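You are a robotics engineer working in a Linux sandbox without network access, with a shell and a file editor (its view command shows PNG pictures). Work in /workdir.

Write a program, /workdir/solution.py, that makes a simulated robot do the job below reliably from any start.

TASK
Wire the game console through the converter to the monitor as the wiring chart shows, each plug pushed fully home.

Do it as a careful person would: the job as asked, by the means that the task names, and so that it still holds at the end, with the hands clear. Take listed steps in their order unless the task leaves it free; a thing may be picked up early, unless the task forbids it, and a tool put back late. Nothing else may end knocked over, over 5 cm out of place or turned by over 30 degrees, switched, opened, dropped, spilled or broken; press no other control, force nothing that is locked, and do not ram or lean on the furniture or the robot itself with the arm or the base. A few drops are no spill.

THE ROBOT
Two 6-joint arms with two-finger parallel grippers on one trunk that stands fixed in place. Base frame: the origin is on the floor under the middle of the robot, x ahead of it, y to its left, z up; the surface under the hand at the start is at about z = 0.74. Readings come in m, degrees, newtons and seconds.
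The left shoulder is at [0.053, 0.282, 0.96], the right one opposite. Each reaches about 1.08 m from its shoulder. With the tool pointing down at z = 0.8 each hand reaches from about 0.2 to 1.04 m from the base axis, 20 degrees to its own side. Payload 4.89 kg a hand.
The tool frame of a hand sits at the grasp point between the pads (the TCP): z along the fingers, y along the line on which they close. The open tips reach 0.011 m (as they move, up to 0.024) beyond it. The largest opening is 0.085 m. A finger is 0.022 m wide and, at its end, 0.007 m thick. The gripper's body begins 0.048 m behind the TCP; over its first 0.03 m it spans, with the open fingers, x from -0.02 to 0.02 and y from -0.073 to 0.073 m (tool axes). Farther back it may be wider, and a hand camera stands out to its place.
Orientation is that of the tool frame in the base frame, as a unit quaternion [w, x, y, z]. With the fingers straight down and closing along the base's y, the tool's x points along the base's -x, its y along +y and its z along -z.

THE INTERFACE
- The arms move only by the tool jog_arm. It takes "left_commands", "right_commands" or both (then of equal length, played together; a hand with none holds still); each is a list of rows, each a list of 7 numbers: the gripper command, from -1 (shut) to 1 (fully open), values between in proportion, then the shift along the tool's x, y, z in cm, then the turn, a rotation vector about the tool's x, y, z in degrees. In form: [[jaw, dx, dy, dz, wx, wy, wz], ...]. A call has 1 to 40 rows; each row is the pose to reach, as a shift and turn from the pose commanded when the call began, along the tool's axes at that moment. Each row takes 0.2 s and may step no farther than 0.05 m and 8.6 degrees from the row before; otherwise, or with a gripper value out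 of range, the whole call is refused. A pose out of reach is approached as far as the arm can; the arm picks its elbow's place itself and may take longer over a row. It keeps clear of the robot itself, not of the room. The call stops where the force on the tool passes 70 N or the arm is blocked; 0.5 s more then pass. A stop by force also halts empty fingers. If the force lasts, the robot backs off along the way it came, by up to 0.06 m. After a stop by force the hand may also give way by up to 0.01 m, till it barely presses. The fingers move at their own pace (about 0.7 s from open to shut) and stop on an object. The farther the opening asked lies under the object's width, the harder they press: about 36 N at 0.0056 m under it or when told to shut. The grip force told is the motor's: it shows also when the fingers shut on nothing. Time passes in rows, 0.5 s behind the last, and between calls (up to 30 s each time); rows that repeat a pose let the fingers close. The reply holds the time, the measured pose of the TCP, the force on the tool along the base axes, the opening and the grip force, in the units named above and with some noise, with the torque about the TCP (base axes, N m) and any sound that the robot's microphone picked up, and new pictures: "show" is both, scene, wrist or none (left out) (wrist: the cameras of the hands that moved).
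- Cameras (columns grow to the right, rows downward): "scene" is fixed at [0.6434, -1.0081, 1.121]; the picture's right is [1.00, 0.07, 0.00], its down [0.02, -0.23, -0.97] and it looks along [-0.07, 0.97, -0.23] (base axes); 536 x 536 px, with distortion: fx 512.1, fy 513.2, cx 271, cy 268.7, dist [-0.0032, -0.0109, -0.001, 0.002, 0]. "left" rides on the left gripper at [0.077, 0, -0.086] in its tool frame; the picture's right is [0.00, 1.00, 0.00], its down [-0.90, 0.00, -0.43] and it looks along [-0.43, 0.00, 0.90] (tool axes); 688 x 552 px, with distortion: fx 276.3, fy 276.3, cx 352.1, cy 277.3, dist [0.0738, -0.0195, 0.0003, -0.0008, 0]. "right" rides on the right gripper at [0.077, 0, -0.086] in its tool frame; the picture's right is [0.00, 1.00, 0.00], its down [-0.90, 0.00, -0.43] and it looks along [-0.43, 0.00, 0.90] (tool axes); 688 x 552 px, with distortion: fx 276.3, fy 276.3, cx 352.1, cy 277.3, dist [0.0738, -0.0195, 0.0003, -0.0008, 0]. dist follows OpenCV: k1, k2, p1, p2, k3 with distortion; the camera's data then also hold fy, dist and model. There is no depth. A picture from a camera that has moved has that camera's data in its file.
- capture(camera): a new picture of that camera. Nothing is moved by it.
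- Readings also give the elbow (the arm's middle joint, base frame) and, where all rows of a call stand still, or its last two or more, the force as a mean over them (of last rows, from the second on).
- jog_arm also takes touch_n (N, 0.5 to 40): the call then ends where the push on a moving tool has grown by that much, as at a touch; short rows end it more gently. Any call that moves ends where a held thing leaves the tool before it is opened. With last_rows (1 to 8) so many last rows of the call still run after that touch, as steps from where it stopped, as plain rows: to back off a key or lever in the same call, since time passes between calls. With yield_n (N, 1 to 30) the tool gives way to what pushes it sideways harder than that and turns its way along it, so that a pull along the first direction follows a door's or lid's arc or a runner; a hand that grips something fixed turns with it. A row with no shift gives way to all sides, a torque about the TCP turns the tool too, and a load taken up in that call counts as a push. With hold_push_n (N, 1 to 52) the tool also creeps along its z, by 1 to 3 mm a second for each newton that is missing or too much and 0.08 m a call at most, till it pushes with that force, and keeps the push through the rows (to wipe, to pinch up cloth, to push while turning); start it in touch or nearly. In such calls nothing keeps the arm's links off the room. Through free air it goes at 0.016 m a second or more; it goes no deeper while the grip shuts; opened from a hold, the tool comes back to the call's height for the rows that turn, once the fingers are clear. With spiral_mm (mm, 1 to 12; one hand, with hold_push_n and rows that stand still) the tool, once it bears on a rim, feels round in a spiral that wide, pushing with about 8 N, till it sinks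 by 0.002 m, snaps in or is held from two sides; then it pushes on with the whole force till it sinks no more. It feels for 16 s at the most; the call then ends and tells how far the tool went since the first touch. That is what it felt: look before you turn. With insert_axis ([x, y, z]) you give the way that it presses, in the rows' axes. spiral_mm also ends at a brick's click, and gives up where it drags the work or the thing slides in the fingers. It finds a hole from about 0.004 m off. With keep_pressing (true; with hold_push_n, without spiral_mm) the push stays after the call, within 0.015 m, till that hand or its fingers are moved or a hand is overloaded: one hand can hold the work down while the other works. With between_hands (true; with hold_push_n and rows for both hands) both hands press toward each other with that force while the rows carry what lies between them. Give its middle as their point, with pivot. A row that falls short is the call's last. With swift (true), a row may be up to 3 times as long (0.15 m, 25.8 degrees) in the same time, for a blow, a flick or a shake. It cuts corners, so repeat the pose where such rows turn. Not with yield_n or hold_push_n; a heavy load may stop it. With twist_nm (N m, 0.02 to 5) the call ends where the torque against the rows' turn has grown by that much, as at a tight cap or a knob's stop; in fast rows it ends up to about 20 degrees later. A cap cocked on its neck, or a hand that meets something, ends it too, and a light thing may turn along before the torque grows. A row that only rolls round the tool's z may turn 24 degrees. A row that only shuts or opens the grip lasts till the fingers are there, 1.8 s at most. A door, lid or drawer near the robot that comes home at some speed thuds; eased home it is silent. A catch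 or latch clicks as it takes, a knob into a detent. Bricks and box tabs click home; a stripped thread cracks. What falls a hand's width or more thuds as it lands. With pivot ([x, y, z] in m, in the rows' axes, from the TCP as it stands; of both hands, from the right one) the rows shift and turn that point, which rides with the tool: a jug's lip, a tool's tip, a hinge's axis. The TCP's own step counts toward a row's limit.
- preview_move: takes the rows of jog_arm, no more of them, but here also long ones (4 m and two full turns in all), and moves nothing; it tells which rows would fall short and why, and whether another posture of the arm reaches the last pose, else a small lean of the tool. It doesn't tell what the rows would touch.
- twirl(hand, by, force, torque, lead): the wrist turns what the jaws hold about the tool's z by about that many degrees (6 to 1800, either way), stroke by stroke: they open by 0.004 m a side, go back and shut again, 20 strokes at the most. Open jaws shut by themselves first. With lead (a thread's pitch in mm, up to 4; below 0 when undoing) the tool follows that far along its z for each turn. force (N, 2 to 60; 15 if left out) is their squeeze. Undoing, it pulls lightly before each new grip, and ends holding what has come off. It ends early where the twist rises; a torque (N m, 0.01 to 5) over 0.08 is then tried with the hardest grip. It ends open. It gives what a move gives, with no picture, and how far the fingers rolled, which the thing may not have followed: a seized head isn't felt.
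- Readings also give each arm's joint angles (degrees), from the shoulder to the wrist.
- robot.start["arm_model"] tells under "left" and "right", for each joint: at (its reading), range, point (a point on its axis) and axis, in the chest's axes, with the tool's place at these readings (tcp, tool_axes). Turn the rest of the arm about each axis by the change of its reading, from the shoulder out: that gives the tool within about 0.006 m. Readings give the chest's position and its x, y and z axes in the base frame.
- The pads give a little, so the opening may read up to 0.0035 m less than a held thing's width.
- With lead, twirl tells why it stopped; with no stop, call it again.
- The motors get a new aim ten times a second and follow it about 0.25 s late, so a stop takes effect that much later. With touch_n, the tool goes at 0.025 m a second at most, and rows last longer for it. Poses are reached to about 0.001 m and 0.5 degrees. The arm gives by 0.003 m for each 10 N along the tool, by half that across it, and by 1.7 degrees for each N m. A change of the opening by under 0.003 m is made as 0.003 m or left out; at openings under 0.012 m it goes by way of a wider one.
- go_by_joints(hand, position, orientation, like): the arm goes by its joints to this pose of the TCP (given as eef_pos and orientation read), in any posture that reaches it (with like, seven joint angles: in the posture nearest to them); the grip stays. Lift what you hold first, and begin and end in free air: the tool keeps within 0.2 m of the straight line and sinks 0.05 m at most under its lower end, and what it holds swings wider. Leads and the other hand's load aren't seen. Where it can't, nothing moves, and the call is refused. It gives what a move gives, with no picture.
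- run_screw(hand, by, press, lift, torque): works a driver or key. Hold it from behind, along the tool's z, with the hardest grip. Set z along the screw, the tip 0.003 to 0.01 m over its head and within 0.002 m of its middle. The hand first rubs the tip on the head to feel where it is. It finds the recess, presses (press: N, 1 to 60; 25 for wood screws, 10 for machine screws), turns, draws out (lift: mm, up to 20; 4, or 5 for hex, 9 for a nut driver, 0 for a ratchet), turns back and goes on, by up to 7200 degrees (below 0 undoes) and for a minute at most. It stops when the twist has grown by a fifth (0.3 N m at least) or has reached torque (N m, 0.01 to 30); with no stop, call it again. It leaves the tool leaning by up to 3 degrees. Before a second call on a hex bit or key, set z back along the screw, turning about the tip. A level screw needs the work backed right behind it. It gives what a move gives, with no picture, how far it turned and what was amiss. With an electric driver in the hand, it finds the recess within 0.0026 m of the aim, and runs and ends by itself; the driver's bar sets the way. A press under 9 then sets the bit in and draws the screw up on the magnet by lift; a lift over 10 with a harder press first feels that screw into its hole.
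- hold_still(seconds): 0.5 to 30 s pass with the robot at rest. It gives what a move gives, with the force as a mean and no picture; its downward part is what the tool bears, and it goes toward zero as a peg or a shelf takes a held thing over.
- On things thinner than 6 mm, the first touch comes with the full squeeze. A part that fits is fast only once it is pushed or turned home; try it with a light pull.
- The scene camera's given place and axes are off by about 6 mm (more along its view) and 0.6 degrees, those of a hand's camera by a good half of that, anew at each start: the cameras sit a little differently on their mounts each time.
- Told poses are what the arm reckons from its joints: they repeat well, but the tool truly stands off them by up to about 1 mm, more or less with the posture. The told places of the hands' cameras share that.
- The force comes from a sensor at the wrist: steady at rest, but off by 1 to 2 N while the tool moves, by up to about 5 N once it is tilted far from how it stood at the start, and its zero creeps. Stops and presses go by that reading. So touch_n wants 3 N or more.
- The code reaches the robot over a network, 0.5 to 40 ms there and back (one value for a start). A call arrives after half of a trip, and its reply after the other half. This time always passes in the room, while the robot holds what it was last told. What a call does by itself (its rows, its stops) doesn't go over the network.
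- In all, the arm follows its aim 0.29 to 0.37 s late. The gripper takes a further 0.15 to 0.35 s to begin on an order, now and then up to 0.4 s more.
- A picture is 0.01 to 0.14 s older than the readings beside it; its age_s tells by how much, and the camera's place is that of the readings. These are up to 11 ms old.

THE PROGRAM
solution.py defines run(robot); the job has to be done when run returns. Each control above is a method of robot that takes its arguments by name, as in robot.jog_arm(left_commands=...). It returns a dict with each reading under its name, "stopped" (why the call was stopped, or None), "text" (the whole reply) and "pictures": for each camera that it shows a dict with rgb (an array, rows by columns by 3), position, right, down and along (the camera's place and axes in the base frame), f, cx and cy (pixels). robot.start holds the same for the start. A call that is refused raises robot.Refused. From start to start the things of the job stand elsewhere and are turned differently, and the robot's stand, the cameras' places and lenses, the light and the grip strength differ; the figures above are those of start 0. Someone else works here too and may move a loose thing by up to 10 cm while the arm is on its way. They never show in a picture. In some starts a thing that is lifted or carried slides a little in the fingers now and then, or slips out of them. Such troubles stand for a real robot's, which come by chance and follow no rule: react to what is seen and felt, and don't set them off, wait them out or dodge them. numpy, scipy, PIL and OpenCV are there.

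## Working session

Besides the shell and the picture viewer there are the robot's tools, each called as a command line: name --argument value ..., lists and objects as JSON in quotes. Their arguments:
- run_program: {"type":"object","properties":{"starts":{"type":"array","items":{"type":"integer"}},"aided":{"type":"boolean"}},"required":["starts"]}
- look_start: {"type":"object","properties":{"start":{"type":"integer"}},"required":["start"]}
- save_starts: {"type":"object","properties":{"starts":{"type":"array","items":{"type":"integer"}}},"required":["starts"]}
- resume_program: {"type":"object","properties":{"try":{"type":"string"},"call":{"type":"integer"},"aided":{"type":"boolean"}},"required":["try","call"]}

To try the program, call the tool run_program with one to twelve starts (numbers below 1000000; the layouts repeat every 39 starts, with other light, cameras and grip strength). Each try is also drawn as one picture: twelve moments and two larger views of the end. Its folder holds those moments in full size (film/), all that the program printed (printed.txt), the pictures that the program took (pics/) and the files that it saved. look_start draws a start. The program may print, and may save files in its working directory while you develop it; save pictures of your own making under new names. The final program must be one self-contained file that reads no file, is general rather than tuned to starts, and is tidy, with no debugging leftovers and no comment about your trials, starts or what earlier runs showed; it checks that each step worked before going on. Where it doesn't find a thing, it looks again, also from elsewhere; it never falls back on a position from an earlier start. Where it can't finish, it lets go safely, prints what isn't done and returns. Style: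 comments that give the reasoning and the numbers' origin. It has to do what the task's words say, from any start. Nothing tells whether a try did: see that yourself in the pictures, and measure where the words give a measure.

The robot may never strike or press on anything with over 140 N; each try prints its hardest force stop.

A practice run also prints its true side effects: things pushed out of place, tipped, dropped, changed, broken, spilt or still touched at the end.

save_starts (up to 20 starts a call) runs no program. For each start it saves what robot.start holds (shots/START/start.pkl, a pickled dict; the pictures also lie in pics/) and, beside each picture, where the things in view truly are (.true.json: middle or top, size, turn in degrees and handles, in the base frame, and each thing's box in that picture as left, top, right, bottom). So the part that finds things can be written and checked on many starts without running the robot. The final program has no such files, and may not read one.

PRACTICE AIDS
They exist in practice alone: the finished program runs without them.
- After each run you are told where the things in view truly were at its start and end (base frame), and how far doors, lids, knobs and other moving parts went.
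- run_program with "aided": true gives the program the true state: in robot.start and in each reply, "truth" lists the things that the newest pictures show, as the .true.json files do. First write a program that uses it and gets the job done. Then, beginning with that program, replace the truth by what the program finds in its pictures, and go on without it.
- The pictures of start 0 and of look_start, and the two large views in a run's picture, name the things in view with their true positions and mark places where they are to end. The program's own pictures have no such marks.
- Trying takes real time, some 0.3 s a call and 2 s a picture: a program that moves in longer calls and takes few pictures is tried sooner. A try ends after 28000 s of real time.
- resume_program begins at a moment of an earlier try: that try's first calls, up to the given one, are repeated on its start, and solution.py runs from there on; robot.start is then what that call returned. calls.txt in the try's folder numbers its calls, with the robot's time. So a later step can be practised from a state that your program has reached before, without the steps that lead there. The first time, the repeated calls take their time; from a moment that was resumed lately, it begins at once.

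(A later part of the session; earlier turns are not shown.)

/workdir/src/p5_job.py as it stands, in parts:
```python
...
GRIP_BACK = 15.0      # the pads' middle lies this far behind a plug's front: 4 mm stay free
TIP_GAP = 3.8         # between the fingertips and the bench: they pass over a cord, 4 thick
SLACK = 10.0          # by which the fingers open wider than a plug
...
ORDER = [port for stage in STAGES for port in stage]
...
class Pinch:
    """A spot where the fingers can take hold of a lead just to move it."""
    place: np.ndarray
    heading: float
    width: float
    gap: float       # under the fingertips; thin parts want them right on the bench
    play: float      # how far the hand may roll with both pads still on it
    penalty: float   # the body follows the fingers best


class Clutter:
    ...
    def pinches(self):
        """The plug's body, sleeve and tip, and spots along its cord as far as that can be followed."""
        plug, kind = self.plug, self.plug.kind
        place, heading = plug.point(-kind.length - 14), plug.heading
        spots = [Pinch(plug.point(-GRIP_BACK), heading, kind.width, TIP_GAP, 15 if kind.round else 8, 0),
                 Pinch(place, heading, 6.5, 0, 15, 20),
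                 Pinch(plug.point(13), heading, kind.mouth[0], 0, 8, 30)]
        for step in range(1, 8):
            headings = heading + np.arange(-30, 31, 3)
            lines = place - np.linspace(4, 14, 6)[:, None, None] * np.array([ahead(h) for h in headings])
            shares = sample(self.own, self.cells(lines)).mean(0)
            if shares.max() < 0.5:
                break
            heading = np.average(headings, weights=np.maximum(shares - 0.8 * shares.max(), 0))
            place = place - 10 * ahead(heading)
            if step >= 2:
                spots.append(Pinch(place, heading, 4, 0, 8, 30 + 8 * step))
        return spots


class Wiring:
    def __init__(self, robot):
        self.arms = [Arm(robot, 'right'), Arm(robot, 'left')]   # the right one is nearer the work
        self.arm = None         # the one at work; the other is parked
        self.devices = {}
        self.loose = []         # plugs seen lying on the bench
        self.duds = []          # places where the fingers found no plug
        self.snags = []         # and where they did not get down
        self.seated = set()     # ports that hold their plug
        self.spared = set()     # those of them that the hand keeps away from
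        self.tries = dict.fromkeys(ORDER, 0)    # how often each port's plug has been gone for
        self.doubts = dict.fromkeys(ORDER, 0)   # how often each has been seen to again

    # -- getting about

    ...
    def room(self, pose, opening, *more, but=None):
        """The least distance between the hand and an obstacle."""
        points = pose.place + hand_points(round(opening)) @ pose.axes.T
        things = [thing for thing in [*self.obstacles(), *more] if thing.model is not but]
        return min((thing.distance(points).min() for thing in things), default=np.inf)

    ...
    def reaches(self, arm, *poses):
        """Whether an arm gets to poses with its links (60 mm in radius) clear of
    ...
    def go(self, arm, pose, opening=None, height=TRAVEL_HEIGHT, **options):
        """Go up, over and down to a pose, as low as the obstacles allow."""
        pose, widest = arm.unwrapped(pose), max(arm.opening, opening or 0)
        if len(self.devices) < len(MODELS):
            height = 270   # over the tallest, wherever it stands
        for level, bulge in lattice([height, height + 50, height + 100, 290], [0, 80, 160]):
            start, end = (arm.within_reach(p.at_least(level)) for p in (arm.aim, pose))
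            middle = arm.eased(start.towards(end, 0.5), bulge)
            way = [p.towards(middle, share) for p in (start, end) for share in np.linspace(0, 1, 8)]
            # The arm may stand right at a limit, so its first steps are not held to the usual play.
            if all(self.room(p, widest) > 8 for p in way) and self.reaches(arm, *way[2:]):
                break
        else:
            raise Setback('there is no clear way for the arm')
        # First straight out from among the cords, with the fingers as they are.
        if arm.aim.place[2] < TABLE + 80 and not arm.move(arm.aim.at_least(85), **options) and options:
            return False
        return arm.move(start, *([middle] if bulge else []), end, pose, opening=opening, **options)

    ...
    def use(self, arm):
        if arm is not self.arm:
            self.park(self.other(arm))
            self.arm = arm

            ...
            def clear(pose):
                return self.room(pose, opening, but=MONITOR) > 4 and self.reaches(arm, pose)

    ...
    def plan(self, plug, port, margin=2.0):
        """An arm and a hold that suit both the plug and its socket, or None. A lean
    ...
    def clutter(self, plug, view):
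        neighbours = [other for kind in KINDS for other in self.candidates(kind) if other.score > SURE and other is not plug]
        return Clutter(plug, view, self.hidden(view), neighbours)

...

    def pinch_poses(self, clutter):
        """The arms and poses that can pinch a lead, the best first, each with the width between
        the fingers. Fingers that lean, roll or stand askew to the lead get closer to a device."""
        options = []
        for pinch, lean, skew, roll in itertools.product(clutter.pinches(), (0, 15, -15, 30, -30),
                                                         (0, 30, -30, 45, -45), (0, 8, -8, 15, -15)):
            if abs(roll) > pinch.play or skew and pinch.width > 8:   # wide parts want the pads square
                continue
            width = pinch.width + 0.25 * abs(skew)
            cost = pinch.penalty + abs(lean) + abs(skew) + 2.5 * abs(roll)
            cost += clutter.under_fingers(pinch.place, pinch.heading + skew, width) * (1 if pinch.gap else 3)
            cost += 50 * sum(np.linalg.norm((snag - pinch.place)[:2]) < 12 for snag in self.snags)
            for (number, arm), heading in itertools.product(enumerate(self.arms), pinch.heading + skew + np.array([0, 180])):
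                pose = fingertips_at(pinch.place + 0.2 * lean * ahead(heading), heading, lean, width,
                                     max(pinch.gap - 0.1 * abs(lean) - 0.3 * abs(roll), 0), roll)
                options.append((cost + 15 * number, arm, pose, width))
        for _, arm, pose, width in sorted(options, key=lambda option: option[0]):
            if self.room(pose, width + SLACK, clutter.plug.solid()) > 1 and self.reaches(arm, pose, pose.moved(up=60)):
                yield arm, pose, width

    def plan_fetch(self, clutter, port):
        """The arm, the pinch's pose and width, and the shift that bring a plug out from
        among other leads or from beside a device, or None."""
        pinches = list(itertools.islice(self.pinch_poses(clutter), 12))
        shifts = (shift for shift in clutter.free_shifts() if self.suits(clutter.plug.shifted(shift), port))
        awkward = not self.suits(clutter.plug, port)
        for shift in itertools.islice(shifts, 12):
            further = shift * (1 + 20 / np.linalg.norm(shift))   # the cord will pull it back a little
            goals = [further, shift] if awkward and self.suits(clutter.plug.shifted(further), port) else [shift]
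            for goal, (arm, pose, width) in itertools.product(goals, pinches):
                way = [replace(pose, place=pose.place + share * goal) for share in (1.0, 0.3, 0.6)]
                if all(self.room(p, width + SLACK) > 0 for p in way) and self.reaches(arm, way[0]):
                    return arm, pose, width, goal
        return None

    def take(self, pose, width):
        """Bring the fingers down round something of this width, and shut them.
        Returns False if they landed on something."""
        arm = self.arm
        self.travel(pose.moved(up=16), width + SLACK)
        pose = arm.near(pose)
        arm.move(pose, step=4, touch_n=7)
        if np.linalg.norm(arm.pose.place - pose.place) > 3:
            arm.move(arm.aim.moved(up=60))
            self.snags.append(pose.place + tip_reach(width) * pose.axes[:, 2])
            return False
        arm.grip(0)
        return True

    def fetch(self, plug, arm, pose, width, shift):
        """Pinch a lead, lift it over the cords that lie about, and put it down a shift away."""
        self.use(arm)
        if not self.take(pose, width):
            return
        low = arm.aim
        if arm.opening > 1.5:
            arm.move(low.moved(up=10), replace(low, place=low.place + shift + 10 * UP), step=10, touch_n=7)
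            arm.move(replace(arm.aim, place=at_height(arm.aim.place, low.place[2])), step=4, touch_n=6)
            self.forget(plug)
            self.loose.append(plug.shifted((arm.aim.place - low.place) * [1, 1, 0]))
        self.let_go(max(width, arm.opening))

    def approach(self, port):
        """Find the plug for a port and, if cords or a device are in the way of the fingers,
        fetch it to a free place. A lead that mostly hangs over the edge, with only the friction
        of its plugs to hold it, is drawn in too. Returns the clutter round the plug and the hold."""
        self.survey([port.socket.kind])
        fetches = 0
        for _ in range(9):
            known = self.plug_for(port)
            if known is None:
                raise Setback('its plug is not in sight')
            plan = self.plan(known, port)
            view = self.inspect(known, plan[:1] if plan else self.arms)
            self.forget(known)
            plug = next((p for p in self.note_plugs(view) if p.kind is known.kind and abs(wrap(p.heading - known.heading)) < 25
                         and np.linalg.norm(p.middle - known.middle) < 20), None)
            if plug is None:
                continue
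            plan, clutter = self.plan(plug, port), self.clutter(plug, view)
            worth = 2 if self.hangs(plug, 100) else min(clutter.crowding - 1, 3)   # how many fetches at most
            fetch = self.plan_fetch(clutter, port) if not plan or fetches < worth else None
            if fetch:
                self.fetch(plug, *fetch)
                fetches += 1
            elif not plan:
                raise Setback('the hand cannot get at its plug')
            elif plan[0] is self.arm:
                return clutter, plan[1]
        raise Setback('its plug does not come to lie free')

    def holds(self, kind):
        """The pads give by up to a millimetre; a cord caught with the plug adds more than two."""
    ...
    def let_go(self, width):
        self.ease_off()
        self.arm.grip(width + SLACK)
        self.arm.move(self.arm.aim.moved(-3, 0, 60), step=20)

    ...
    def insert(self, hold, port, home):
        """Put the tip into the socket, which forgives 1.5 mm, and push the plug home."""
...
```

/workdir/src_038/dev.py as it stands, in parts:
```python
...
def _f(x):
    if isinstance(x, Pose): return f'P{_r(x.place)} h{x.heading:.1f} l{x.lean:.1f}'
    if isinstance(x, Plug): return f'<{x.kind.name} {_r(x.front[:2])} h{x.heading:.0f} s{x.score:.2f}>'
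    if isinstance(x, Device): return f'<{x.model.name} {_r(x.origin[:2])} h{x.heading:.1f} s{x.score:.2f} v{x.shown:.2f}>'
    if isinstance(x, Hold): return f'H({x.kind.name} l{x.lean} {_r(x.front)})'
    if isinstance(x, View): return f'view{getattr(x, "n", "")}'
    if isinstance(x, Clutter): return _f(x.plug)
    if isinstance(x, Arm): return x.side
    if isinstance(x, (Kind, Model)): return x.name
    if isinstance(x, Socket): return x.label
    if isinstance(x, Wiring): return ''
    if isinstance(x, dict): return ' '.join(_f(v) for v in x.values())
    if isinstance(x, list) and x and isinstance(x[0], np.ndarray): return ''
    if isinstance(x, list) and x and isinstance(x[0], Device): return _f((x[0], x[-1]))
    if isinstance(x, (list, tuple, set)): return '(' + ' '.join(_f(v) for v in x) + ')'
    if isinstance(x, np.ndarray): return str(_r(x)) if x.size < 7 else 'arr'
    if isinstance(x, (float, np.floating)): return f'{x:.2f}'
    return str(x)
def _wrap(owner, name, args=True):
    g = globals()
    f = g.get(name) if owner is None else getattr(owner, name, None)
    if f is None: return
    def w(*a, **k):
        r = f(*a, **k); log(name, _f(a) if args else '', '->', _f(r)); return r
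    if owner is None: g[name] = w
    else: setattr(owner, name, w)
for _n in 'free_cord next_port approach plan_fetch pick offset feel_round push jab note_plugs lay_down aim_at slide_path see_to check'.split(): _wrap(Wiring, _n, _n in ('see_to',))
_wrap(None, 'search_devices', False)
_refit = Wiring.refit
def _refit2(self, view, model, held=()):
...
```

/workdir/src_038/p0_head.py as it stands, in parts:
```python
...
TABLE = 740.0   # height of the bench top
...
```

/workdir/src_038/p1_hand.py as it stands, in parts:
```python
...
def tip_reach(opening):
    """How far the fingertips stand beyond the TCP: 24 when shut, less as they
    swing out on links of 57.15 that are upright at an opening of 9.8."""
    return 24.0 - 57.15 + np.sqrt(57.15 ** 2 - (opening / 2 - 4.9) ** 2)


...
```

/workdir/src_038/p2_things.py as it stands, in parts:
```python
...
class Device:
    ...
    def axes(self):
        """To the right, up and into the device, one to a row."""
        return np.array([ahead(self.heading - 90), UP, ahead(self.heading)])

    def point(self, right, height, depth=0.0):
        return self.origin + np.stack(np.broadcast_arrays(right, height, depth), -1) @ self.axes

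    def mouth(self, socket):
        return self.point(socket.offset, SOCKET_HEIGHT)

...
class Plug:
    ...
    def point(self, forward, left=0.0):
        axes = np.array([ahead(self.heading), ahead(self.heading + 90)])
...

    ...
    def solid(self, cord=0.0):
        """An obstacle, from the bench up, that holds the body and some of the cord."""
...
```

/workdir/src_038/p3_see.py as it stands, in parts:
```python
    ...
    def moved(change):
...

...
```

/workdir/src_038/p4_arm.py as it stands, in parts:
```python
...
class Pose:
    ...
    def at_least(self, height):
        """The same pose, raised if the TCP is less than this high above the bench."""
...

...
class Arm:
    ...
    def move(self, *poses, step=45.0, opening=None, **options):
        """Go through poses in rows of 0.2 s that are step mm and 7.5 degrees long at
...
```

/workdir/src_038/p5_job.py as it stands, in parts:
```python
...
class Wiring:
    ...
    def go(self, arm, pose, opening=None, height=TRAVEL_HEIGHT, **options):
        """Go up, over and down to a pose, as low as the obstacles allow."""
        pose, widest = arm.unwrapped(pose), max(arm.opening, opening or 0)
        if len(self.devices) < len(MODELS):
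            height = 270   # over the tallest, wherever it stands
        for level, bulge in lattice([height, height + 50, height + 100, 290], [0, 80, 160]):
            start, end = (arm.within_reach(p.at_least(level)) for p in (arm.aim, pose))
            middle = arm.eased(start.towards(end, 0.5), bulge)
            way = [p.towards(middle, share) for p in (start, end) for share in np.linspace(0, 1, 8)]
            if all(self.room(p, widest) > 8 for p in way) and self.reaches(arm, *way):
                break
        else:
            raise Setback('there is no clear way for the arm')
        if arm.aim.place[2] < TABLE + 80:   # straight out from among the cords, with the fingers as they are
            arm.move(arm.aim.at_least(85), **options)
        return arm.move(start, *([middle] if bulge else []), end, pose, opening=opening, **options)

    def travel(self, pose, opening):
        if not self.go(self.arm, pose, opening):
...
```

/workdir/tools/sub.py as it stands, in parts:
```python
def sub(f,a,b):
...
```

View /workdir/view/a.png

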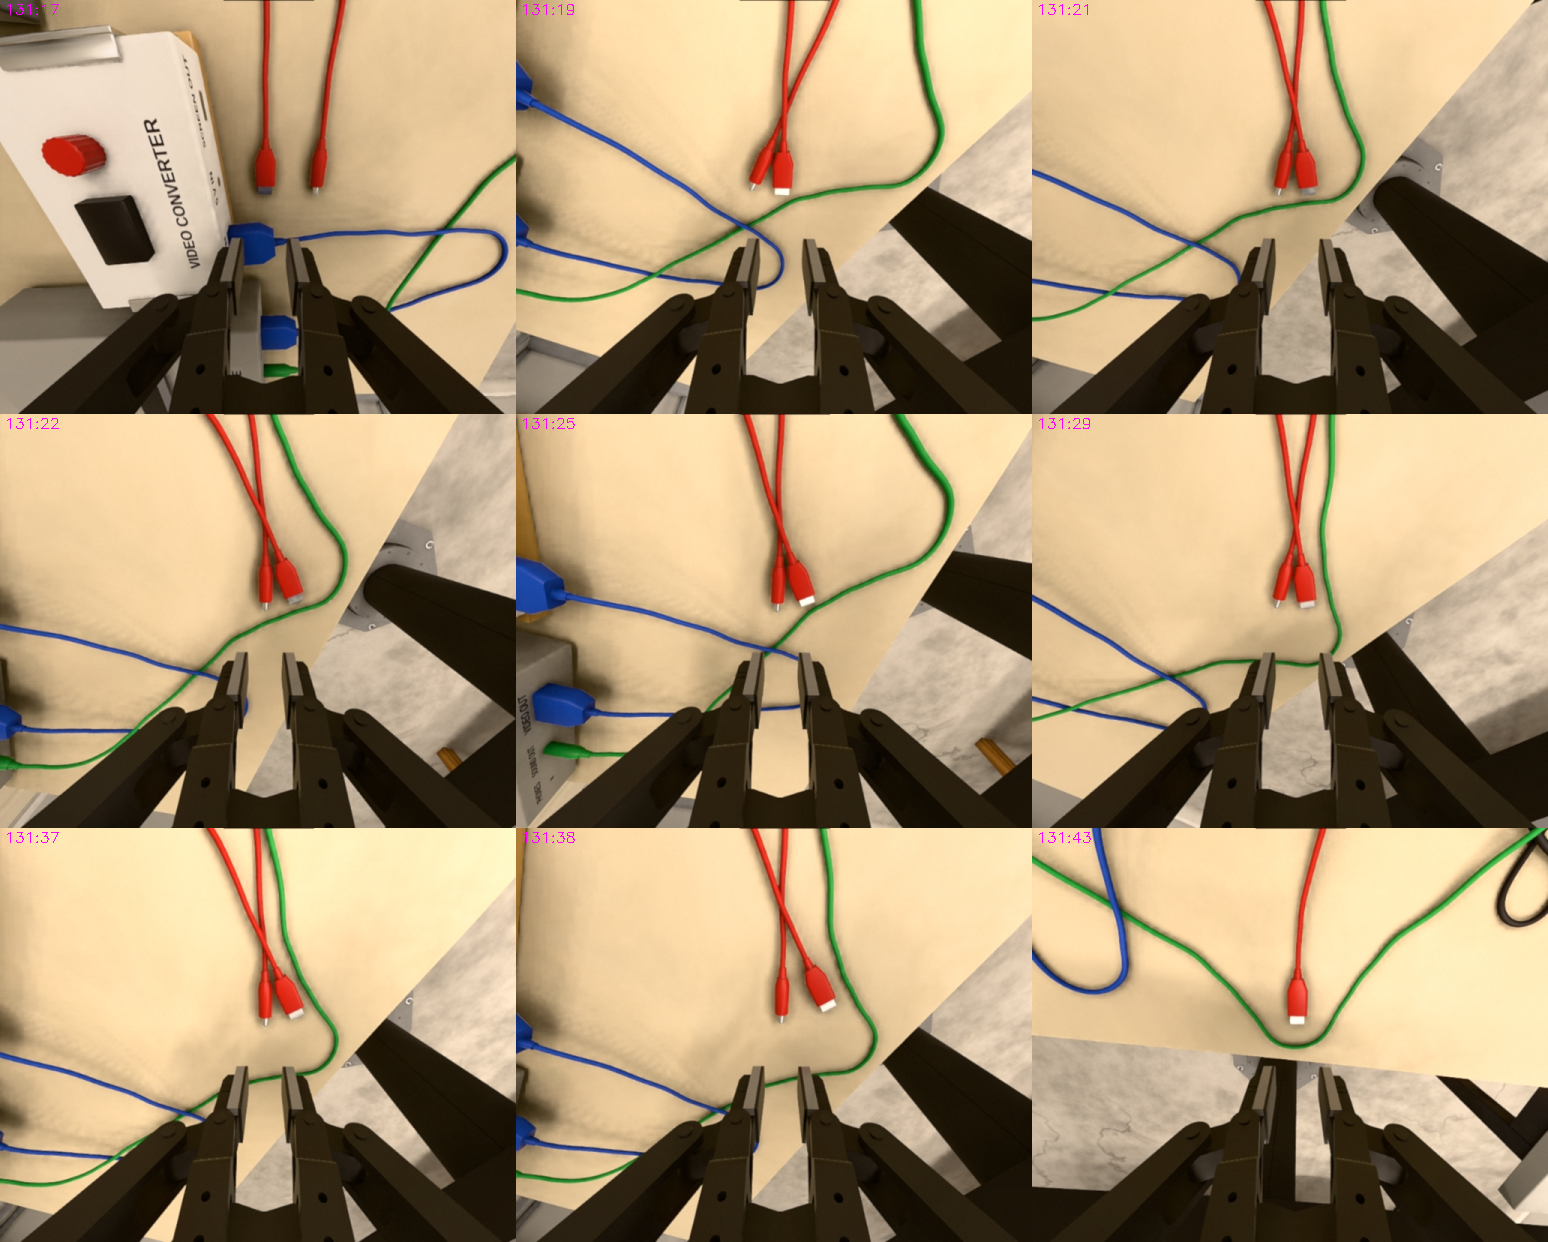

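```bash
cd /workdir; ./lg 038_start131 128 135 100 | grep " r "; python - <<'EOF'
import sys; sys.path.insert(0,'tools')
from sub import *
sub('p5_job.py','''            headings = heading + np.arange(-30, 31, 3)
''','''            headings = heading + np.arange(-30, 31, 3) * (2 if step == 1 else 1)   # it kinks at the sleeve
''')
sub('p5_job.py','''    def pinch_poses(self, clutter):
        """The arms and poses that can pinch a lead, the best first, each with the width between
        the fingers. Fingers that lean, roll or stand askew to the lead get closer to a device."""
''','''    def pinch_poses(self, clutter, port):
        """The arms and poses that can pinch a lead, the best first, each with the pinch. Fingers
        that lean, roll or stand askew to the lead get closer to a device. A part that has been
        pinched before, evidently to no avail, makes way for the others."""
''')
sub('p5_job.py','''            cost += 50 * sum(np.linalg.norm((snag - pinch.place)[:2]) < 12 for snag in self.snags)
''','''            cost += 60 * self.pinched[port].count(pinch.part)
''')
sub('p5_job.py','''                options.append((cost + 15 * number, arm, pose, width))
        for _, arm, pose, width in sorted(options, key=lambda option: option[0]):
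            if self.room(pose, width + SLACK, clutter.plug.solid()) > 1 and self.reaches(arm, pose, pose.moved(up=60)):
                yield arm, pose, width
''','''                options.append((cost + 15 * number, arm, pose, replace(pinch, width=width)))
        for _, arm, pose, pinch in sorted(options, key=lambda option: option[0]):
            if (self.room(pose, pinch.width + SLACK, clutter.plug.solid()) > 1
                    and self.reaches(arm, pose, pose.moved(up=60))):
                yield arm, pose, pinch
''')
sub('p5_job.py','''        """The arm, the pinch's pose and width, and the shift that bring a plug out from
        among other leads or from beside a device, or None."""
        pinches = list(itertools.islice(self.pinch_poses(clutter), 12))
''','''        """The arm, the pose, the pinch and the shift that bring a plug out from
        among other leads or from beside a device, or None."""
        pinches = list(itertools.islice(self.pinch_poses(clutter, port), 12))
''')
sub('p5_job.py','''            for goal, (arm, pose, width) in itertools.product(goals, pinches):
                way = [replace(pose, place=pose.place + share * goal) for share in (1.0, 0.3, 0.6)]
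                if all(self.room(p, width + SLACK) > 0 for p in way) and self.reaches(arm, way[0]):
                    return arm, pose, width, goal
''','''            for goal, (arm, pose, pinch) in itertools.product(goals, pinches):
                way = [replace(pose, place=pose.place + share * goal) for share in (1.0, 0.3, 0.6)]
                if all(self.room(p, pinch.width + SLACK) > 0 for p in way) and self.reaches(arm, way[0]):
                    return arm, pose, pinch, goal
''')
sub('p5_job.py','''            self.snags.append(pose.place + tip_reach(width) * pose.axes[:, 2])
''','')
sub('p5_job.py','''        self.snags = []         # and where they did not get down
''','')
sub('p5_job.py','''        self.doubts = dict.fromkeys(ORDER, 0)   # how often each has been seen to again
''','''        self.doubts = dict.fromkeys(ORDER, 0)   # how often each has been seen to again
        self.pinched = {port: [] for port in ORDER}   # the parts by which each has been fetched
''')
sub('p5_job.py','''    def fetch(self, plug, arm, pose, width, shift):
        """Pinch a lead, lift it over the cords that lie about, and put it down a shift away."""
        self.use(arm)
        if not self.take(pose, width):
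''','''    def fetch(self, plug, port, arm, pose, pinch, shift):
        """Pinch a lead, lift it over the cords that lie about, and put it down a shift away."""
        self.use(arm)
        self.pinched[port].append(pinch.part)
        if not self.take(pose, pinch.width):
''')
sub('p5_job.py','''        self.let_go(max(width, arm.opening))
''','''        self.let_go(max(pinch.width, arm.opening))
''')
sub('p5_job.py','''                self.fetch(plug, *fetch)
''','''                self.fetch(plug, port, *fetch)
''')
sub('p5_job.py','''    place: np.ndarray
    heading: float
    width: float
''','''    part: str
    place: np.ndarray
    heading: float
    width: float
''')
sub('p5_job.py','''        spots = [Pinch(plug.point(-GRIP_BACK), heading, kind.width, TIP_GAP, 15 if kind.round else 8, 0),
                 Pinch(place, heading, 6.5, 0, 15, 20),
                 Pinch(plug.point(13), heading, kind.mouth[0], 0, 8, 30)]
''','''        spots = [Pinch('body', plug.point(-GRIP_BACK), heading, kind.width, TIP_GAP, 15 if kind.round else 8, 0),
                 Pinch('sleeve', place, heading, 6.5, 0, 15, 20),
                 Pinch('tip', plug.point(13), heading, kind.mouth[0], 0, 8, 30)]
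''')
sub('p5_job.py','''                spots.append(Pinch(place, heading, 4, 0, 8, 30 + 8 * step))
''','''                spots.append(Pinch('near cord' if step < 5 else 'far cord', place, heading, 4, 0, 8, 30 + 8 * step))
''')
sub('p5_job.py','''            elif plan[0] is self.arm:
                return clutter, plan[1]
''','''            elif plan[0] is self.arm:
                if clutter.crowding < 2:
                    self.pinched[port].clear()
                return clutter, plan[1]
''')
sub('dev.py','''    if isinstance(x, Arm): return x.side
''','''    if isinstance(x, Arm): return x.side
    if isinstance(x, Pinch): return x.part
''')
sub('dev.py','''_wrap(None, 'search_devices', False)
''','''_wrap(None, 'search_devices', False); _wrap(Hold, 'slip', False)
''')
EOF
./build.sh src/dev.py; cat sm; python -c "import sol"
```

```text
[129] r 6 P[544,-13,780.0] h113.6 l0.1 F [-0,-0,0.4] w 14.0 
[130] r 5 T7 P[544,-13,764.2] h113.6 l0.1 F [-0,-0,1.0] w 14.0 
[131] r 1 P[544,-13,764.1] h113.6 l0.1 F [-0,-0,0.6] w 3.2 
[132] r 7 T7 P[511,-51,774.1] h113.6 l-0.0 F [-0,-0,-0.3] w 3.2 
[133] r 4 T6 P[511,-51,764.3] h113.6 l-0.0 F [-0,-0,1.0] w 3.2 
[134] r 1 P[511,-51,764.5] h113.6 l0.1 F [-0,-0,0.6] w 14.4 
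[135] r 4 P[512,-53,824.3] h113.6 l-0.0 F [0,-0,0.3] w 14.4 
#!/usr/bin/env python3
# sm RUN...: one-line story of a run
import sys,re,glob,os
runs=[os.path.basename(r) for a in sys.argv[1:] for r in sorted(glob.glob(f'/workdir/runs/{a}'))]
for run in runs:
    parts=[[0,'',[]]]
    for l in open(f'/workdir/runs/{run}/log.txt'):
        out=parts[-1][2]
        m=re.match(r'\[(\d+) t\d+\] +(.*)',l)
        if not m:
            if 'Error' in l: out.append(l.strip())
            continue
        n,t=m.groups()
        if t.startswith('next_port'): w=t.split('-> ')[1].split(); parts.append([n,f'{w[0][:4]}.'+''.join(w[1:])[:5],[]])
        elif t.startswith('VIEW') and 'inspect' in t: out.append('v'+t.split()[1])
        elif t.startswith('clutter'):
            if int(t.split()[-1])>13: out.append('c'+t.split()[-1])
        elif t.startswith('plan_fetch'): out.append('nofetch' if t.endswith('None') else 'FETCH')
        elif t.startswith('push') and t.endswith('False'): out.append('nosnap')
        elif t.startswith('free_cord'): out.append('freecord')
        elif t.startswith('jab'): out.append('jab'+t.split('-> ')[1][0])
        elif t.startswith('PRINT'): out.append('['+t[6:].split(': ',1)[-1].replace('the ','')+']')
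        elif t.startswith('see_to'): out.append(f'{n}SEE'+t[7:].split('->')[0])
        elif t.startswith('check'): out.append('check'+t.split('-> ')[1][0])
        elif t.startswith('jog'):
            for k in ('spiral',"pop",'thud','leant','blocked','passed','SHORT'):
                if k in t: out.append(f'{k}@{n}!')
    txt=[]; last=None; rep=0
    for n,name,out in parts:
        key=(name,re.sub(r'\d+','',' '.join(out)))
        if key==last: txt.append('+'); continue
        last=key
        if all(re.fullmatch(r'v\d+',o) for o in out) and len(out)<3: txt.append(name[:2+len(name)//2] and '|'+name)
        else: txt.append(f'|{n} {name} '+' '.join(out))
    s=int(run.split('start')[1])
    print(f'{s}({s%39}):',' '.join(txt).replace('+ +','++').replace('+ +','++'))
```

```bash
cd /workdir; python - <<'EOF'
import sys; sys.path.insert(0,'tools')
from sub import *
sub('p5_job.py','''        # First straight out from among the cords, with the fingers as they are.
        if arm.aim.place[2] < TABLE + 80 and not arm.move(arm.aim.at_least(85), **options) and options:
            return False
''','''        if arm.aim.place[2] < TABLE + 80:   # straight out from among the cords, with the fingers as they are
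            arm.move(arm.aim.at_least(85), **options)
            if arm.reply['stopped']:
                return False
''')
EOF
./build.sh src/dev.py; python -c "import sol"
```

```text
(no output)
```

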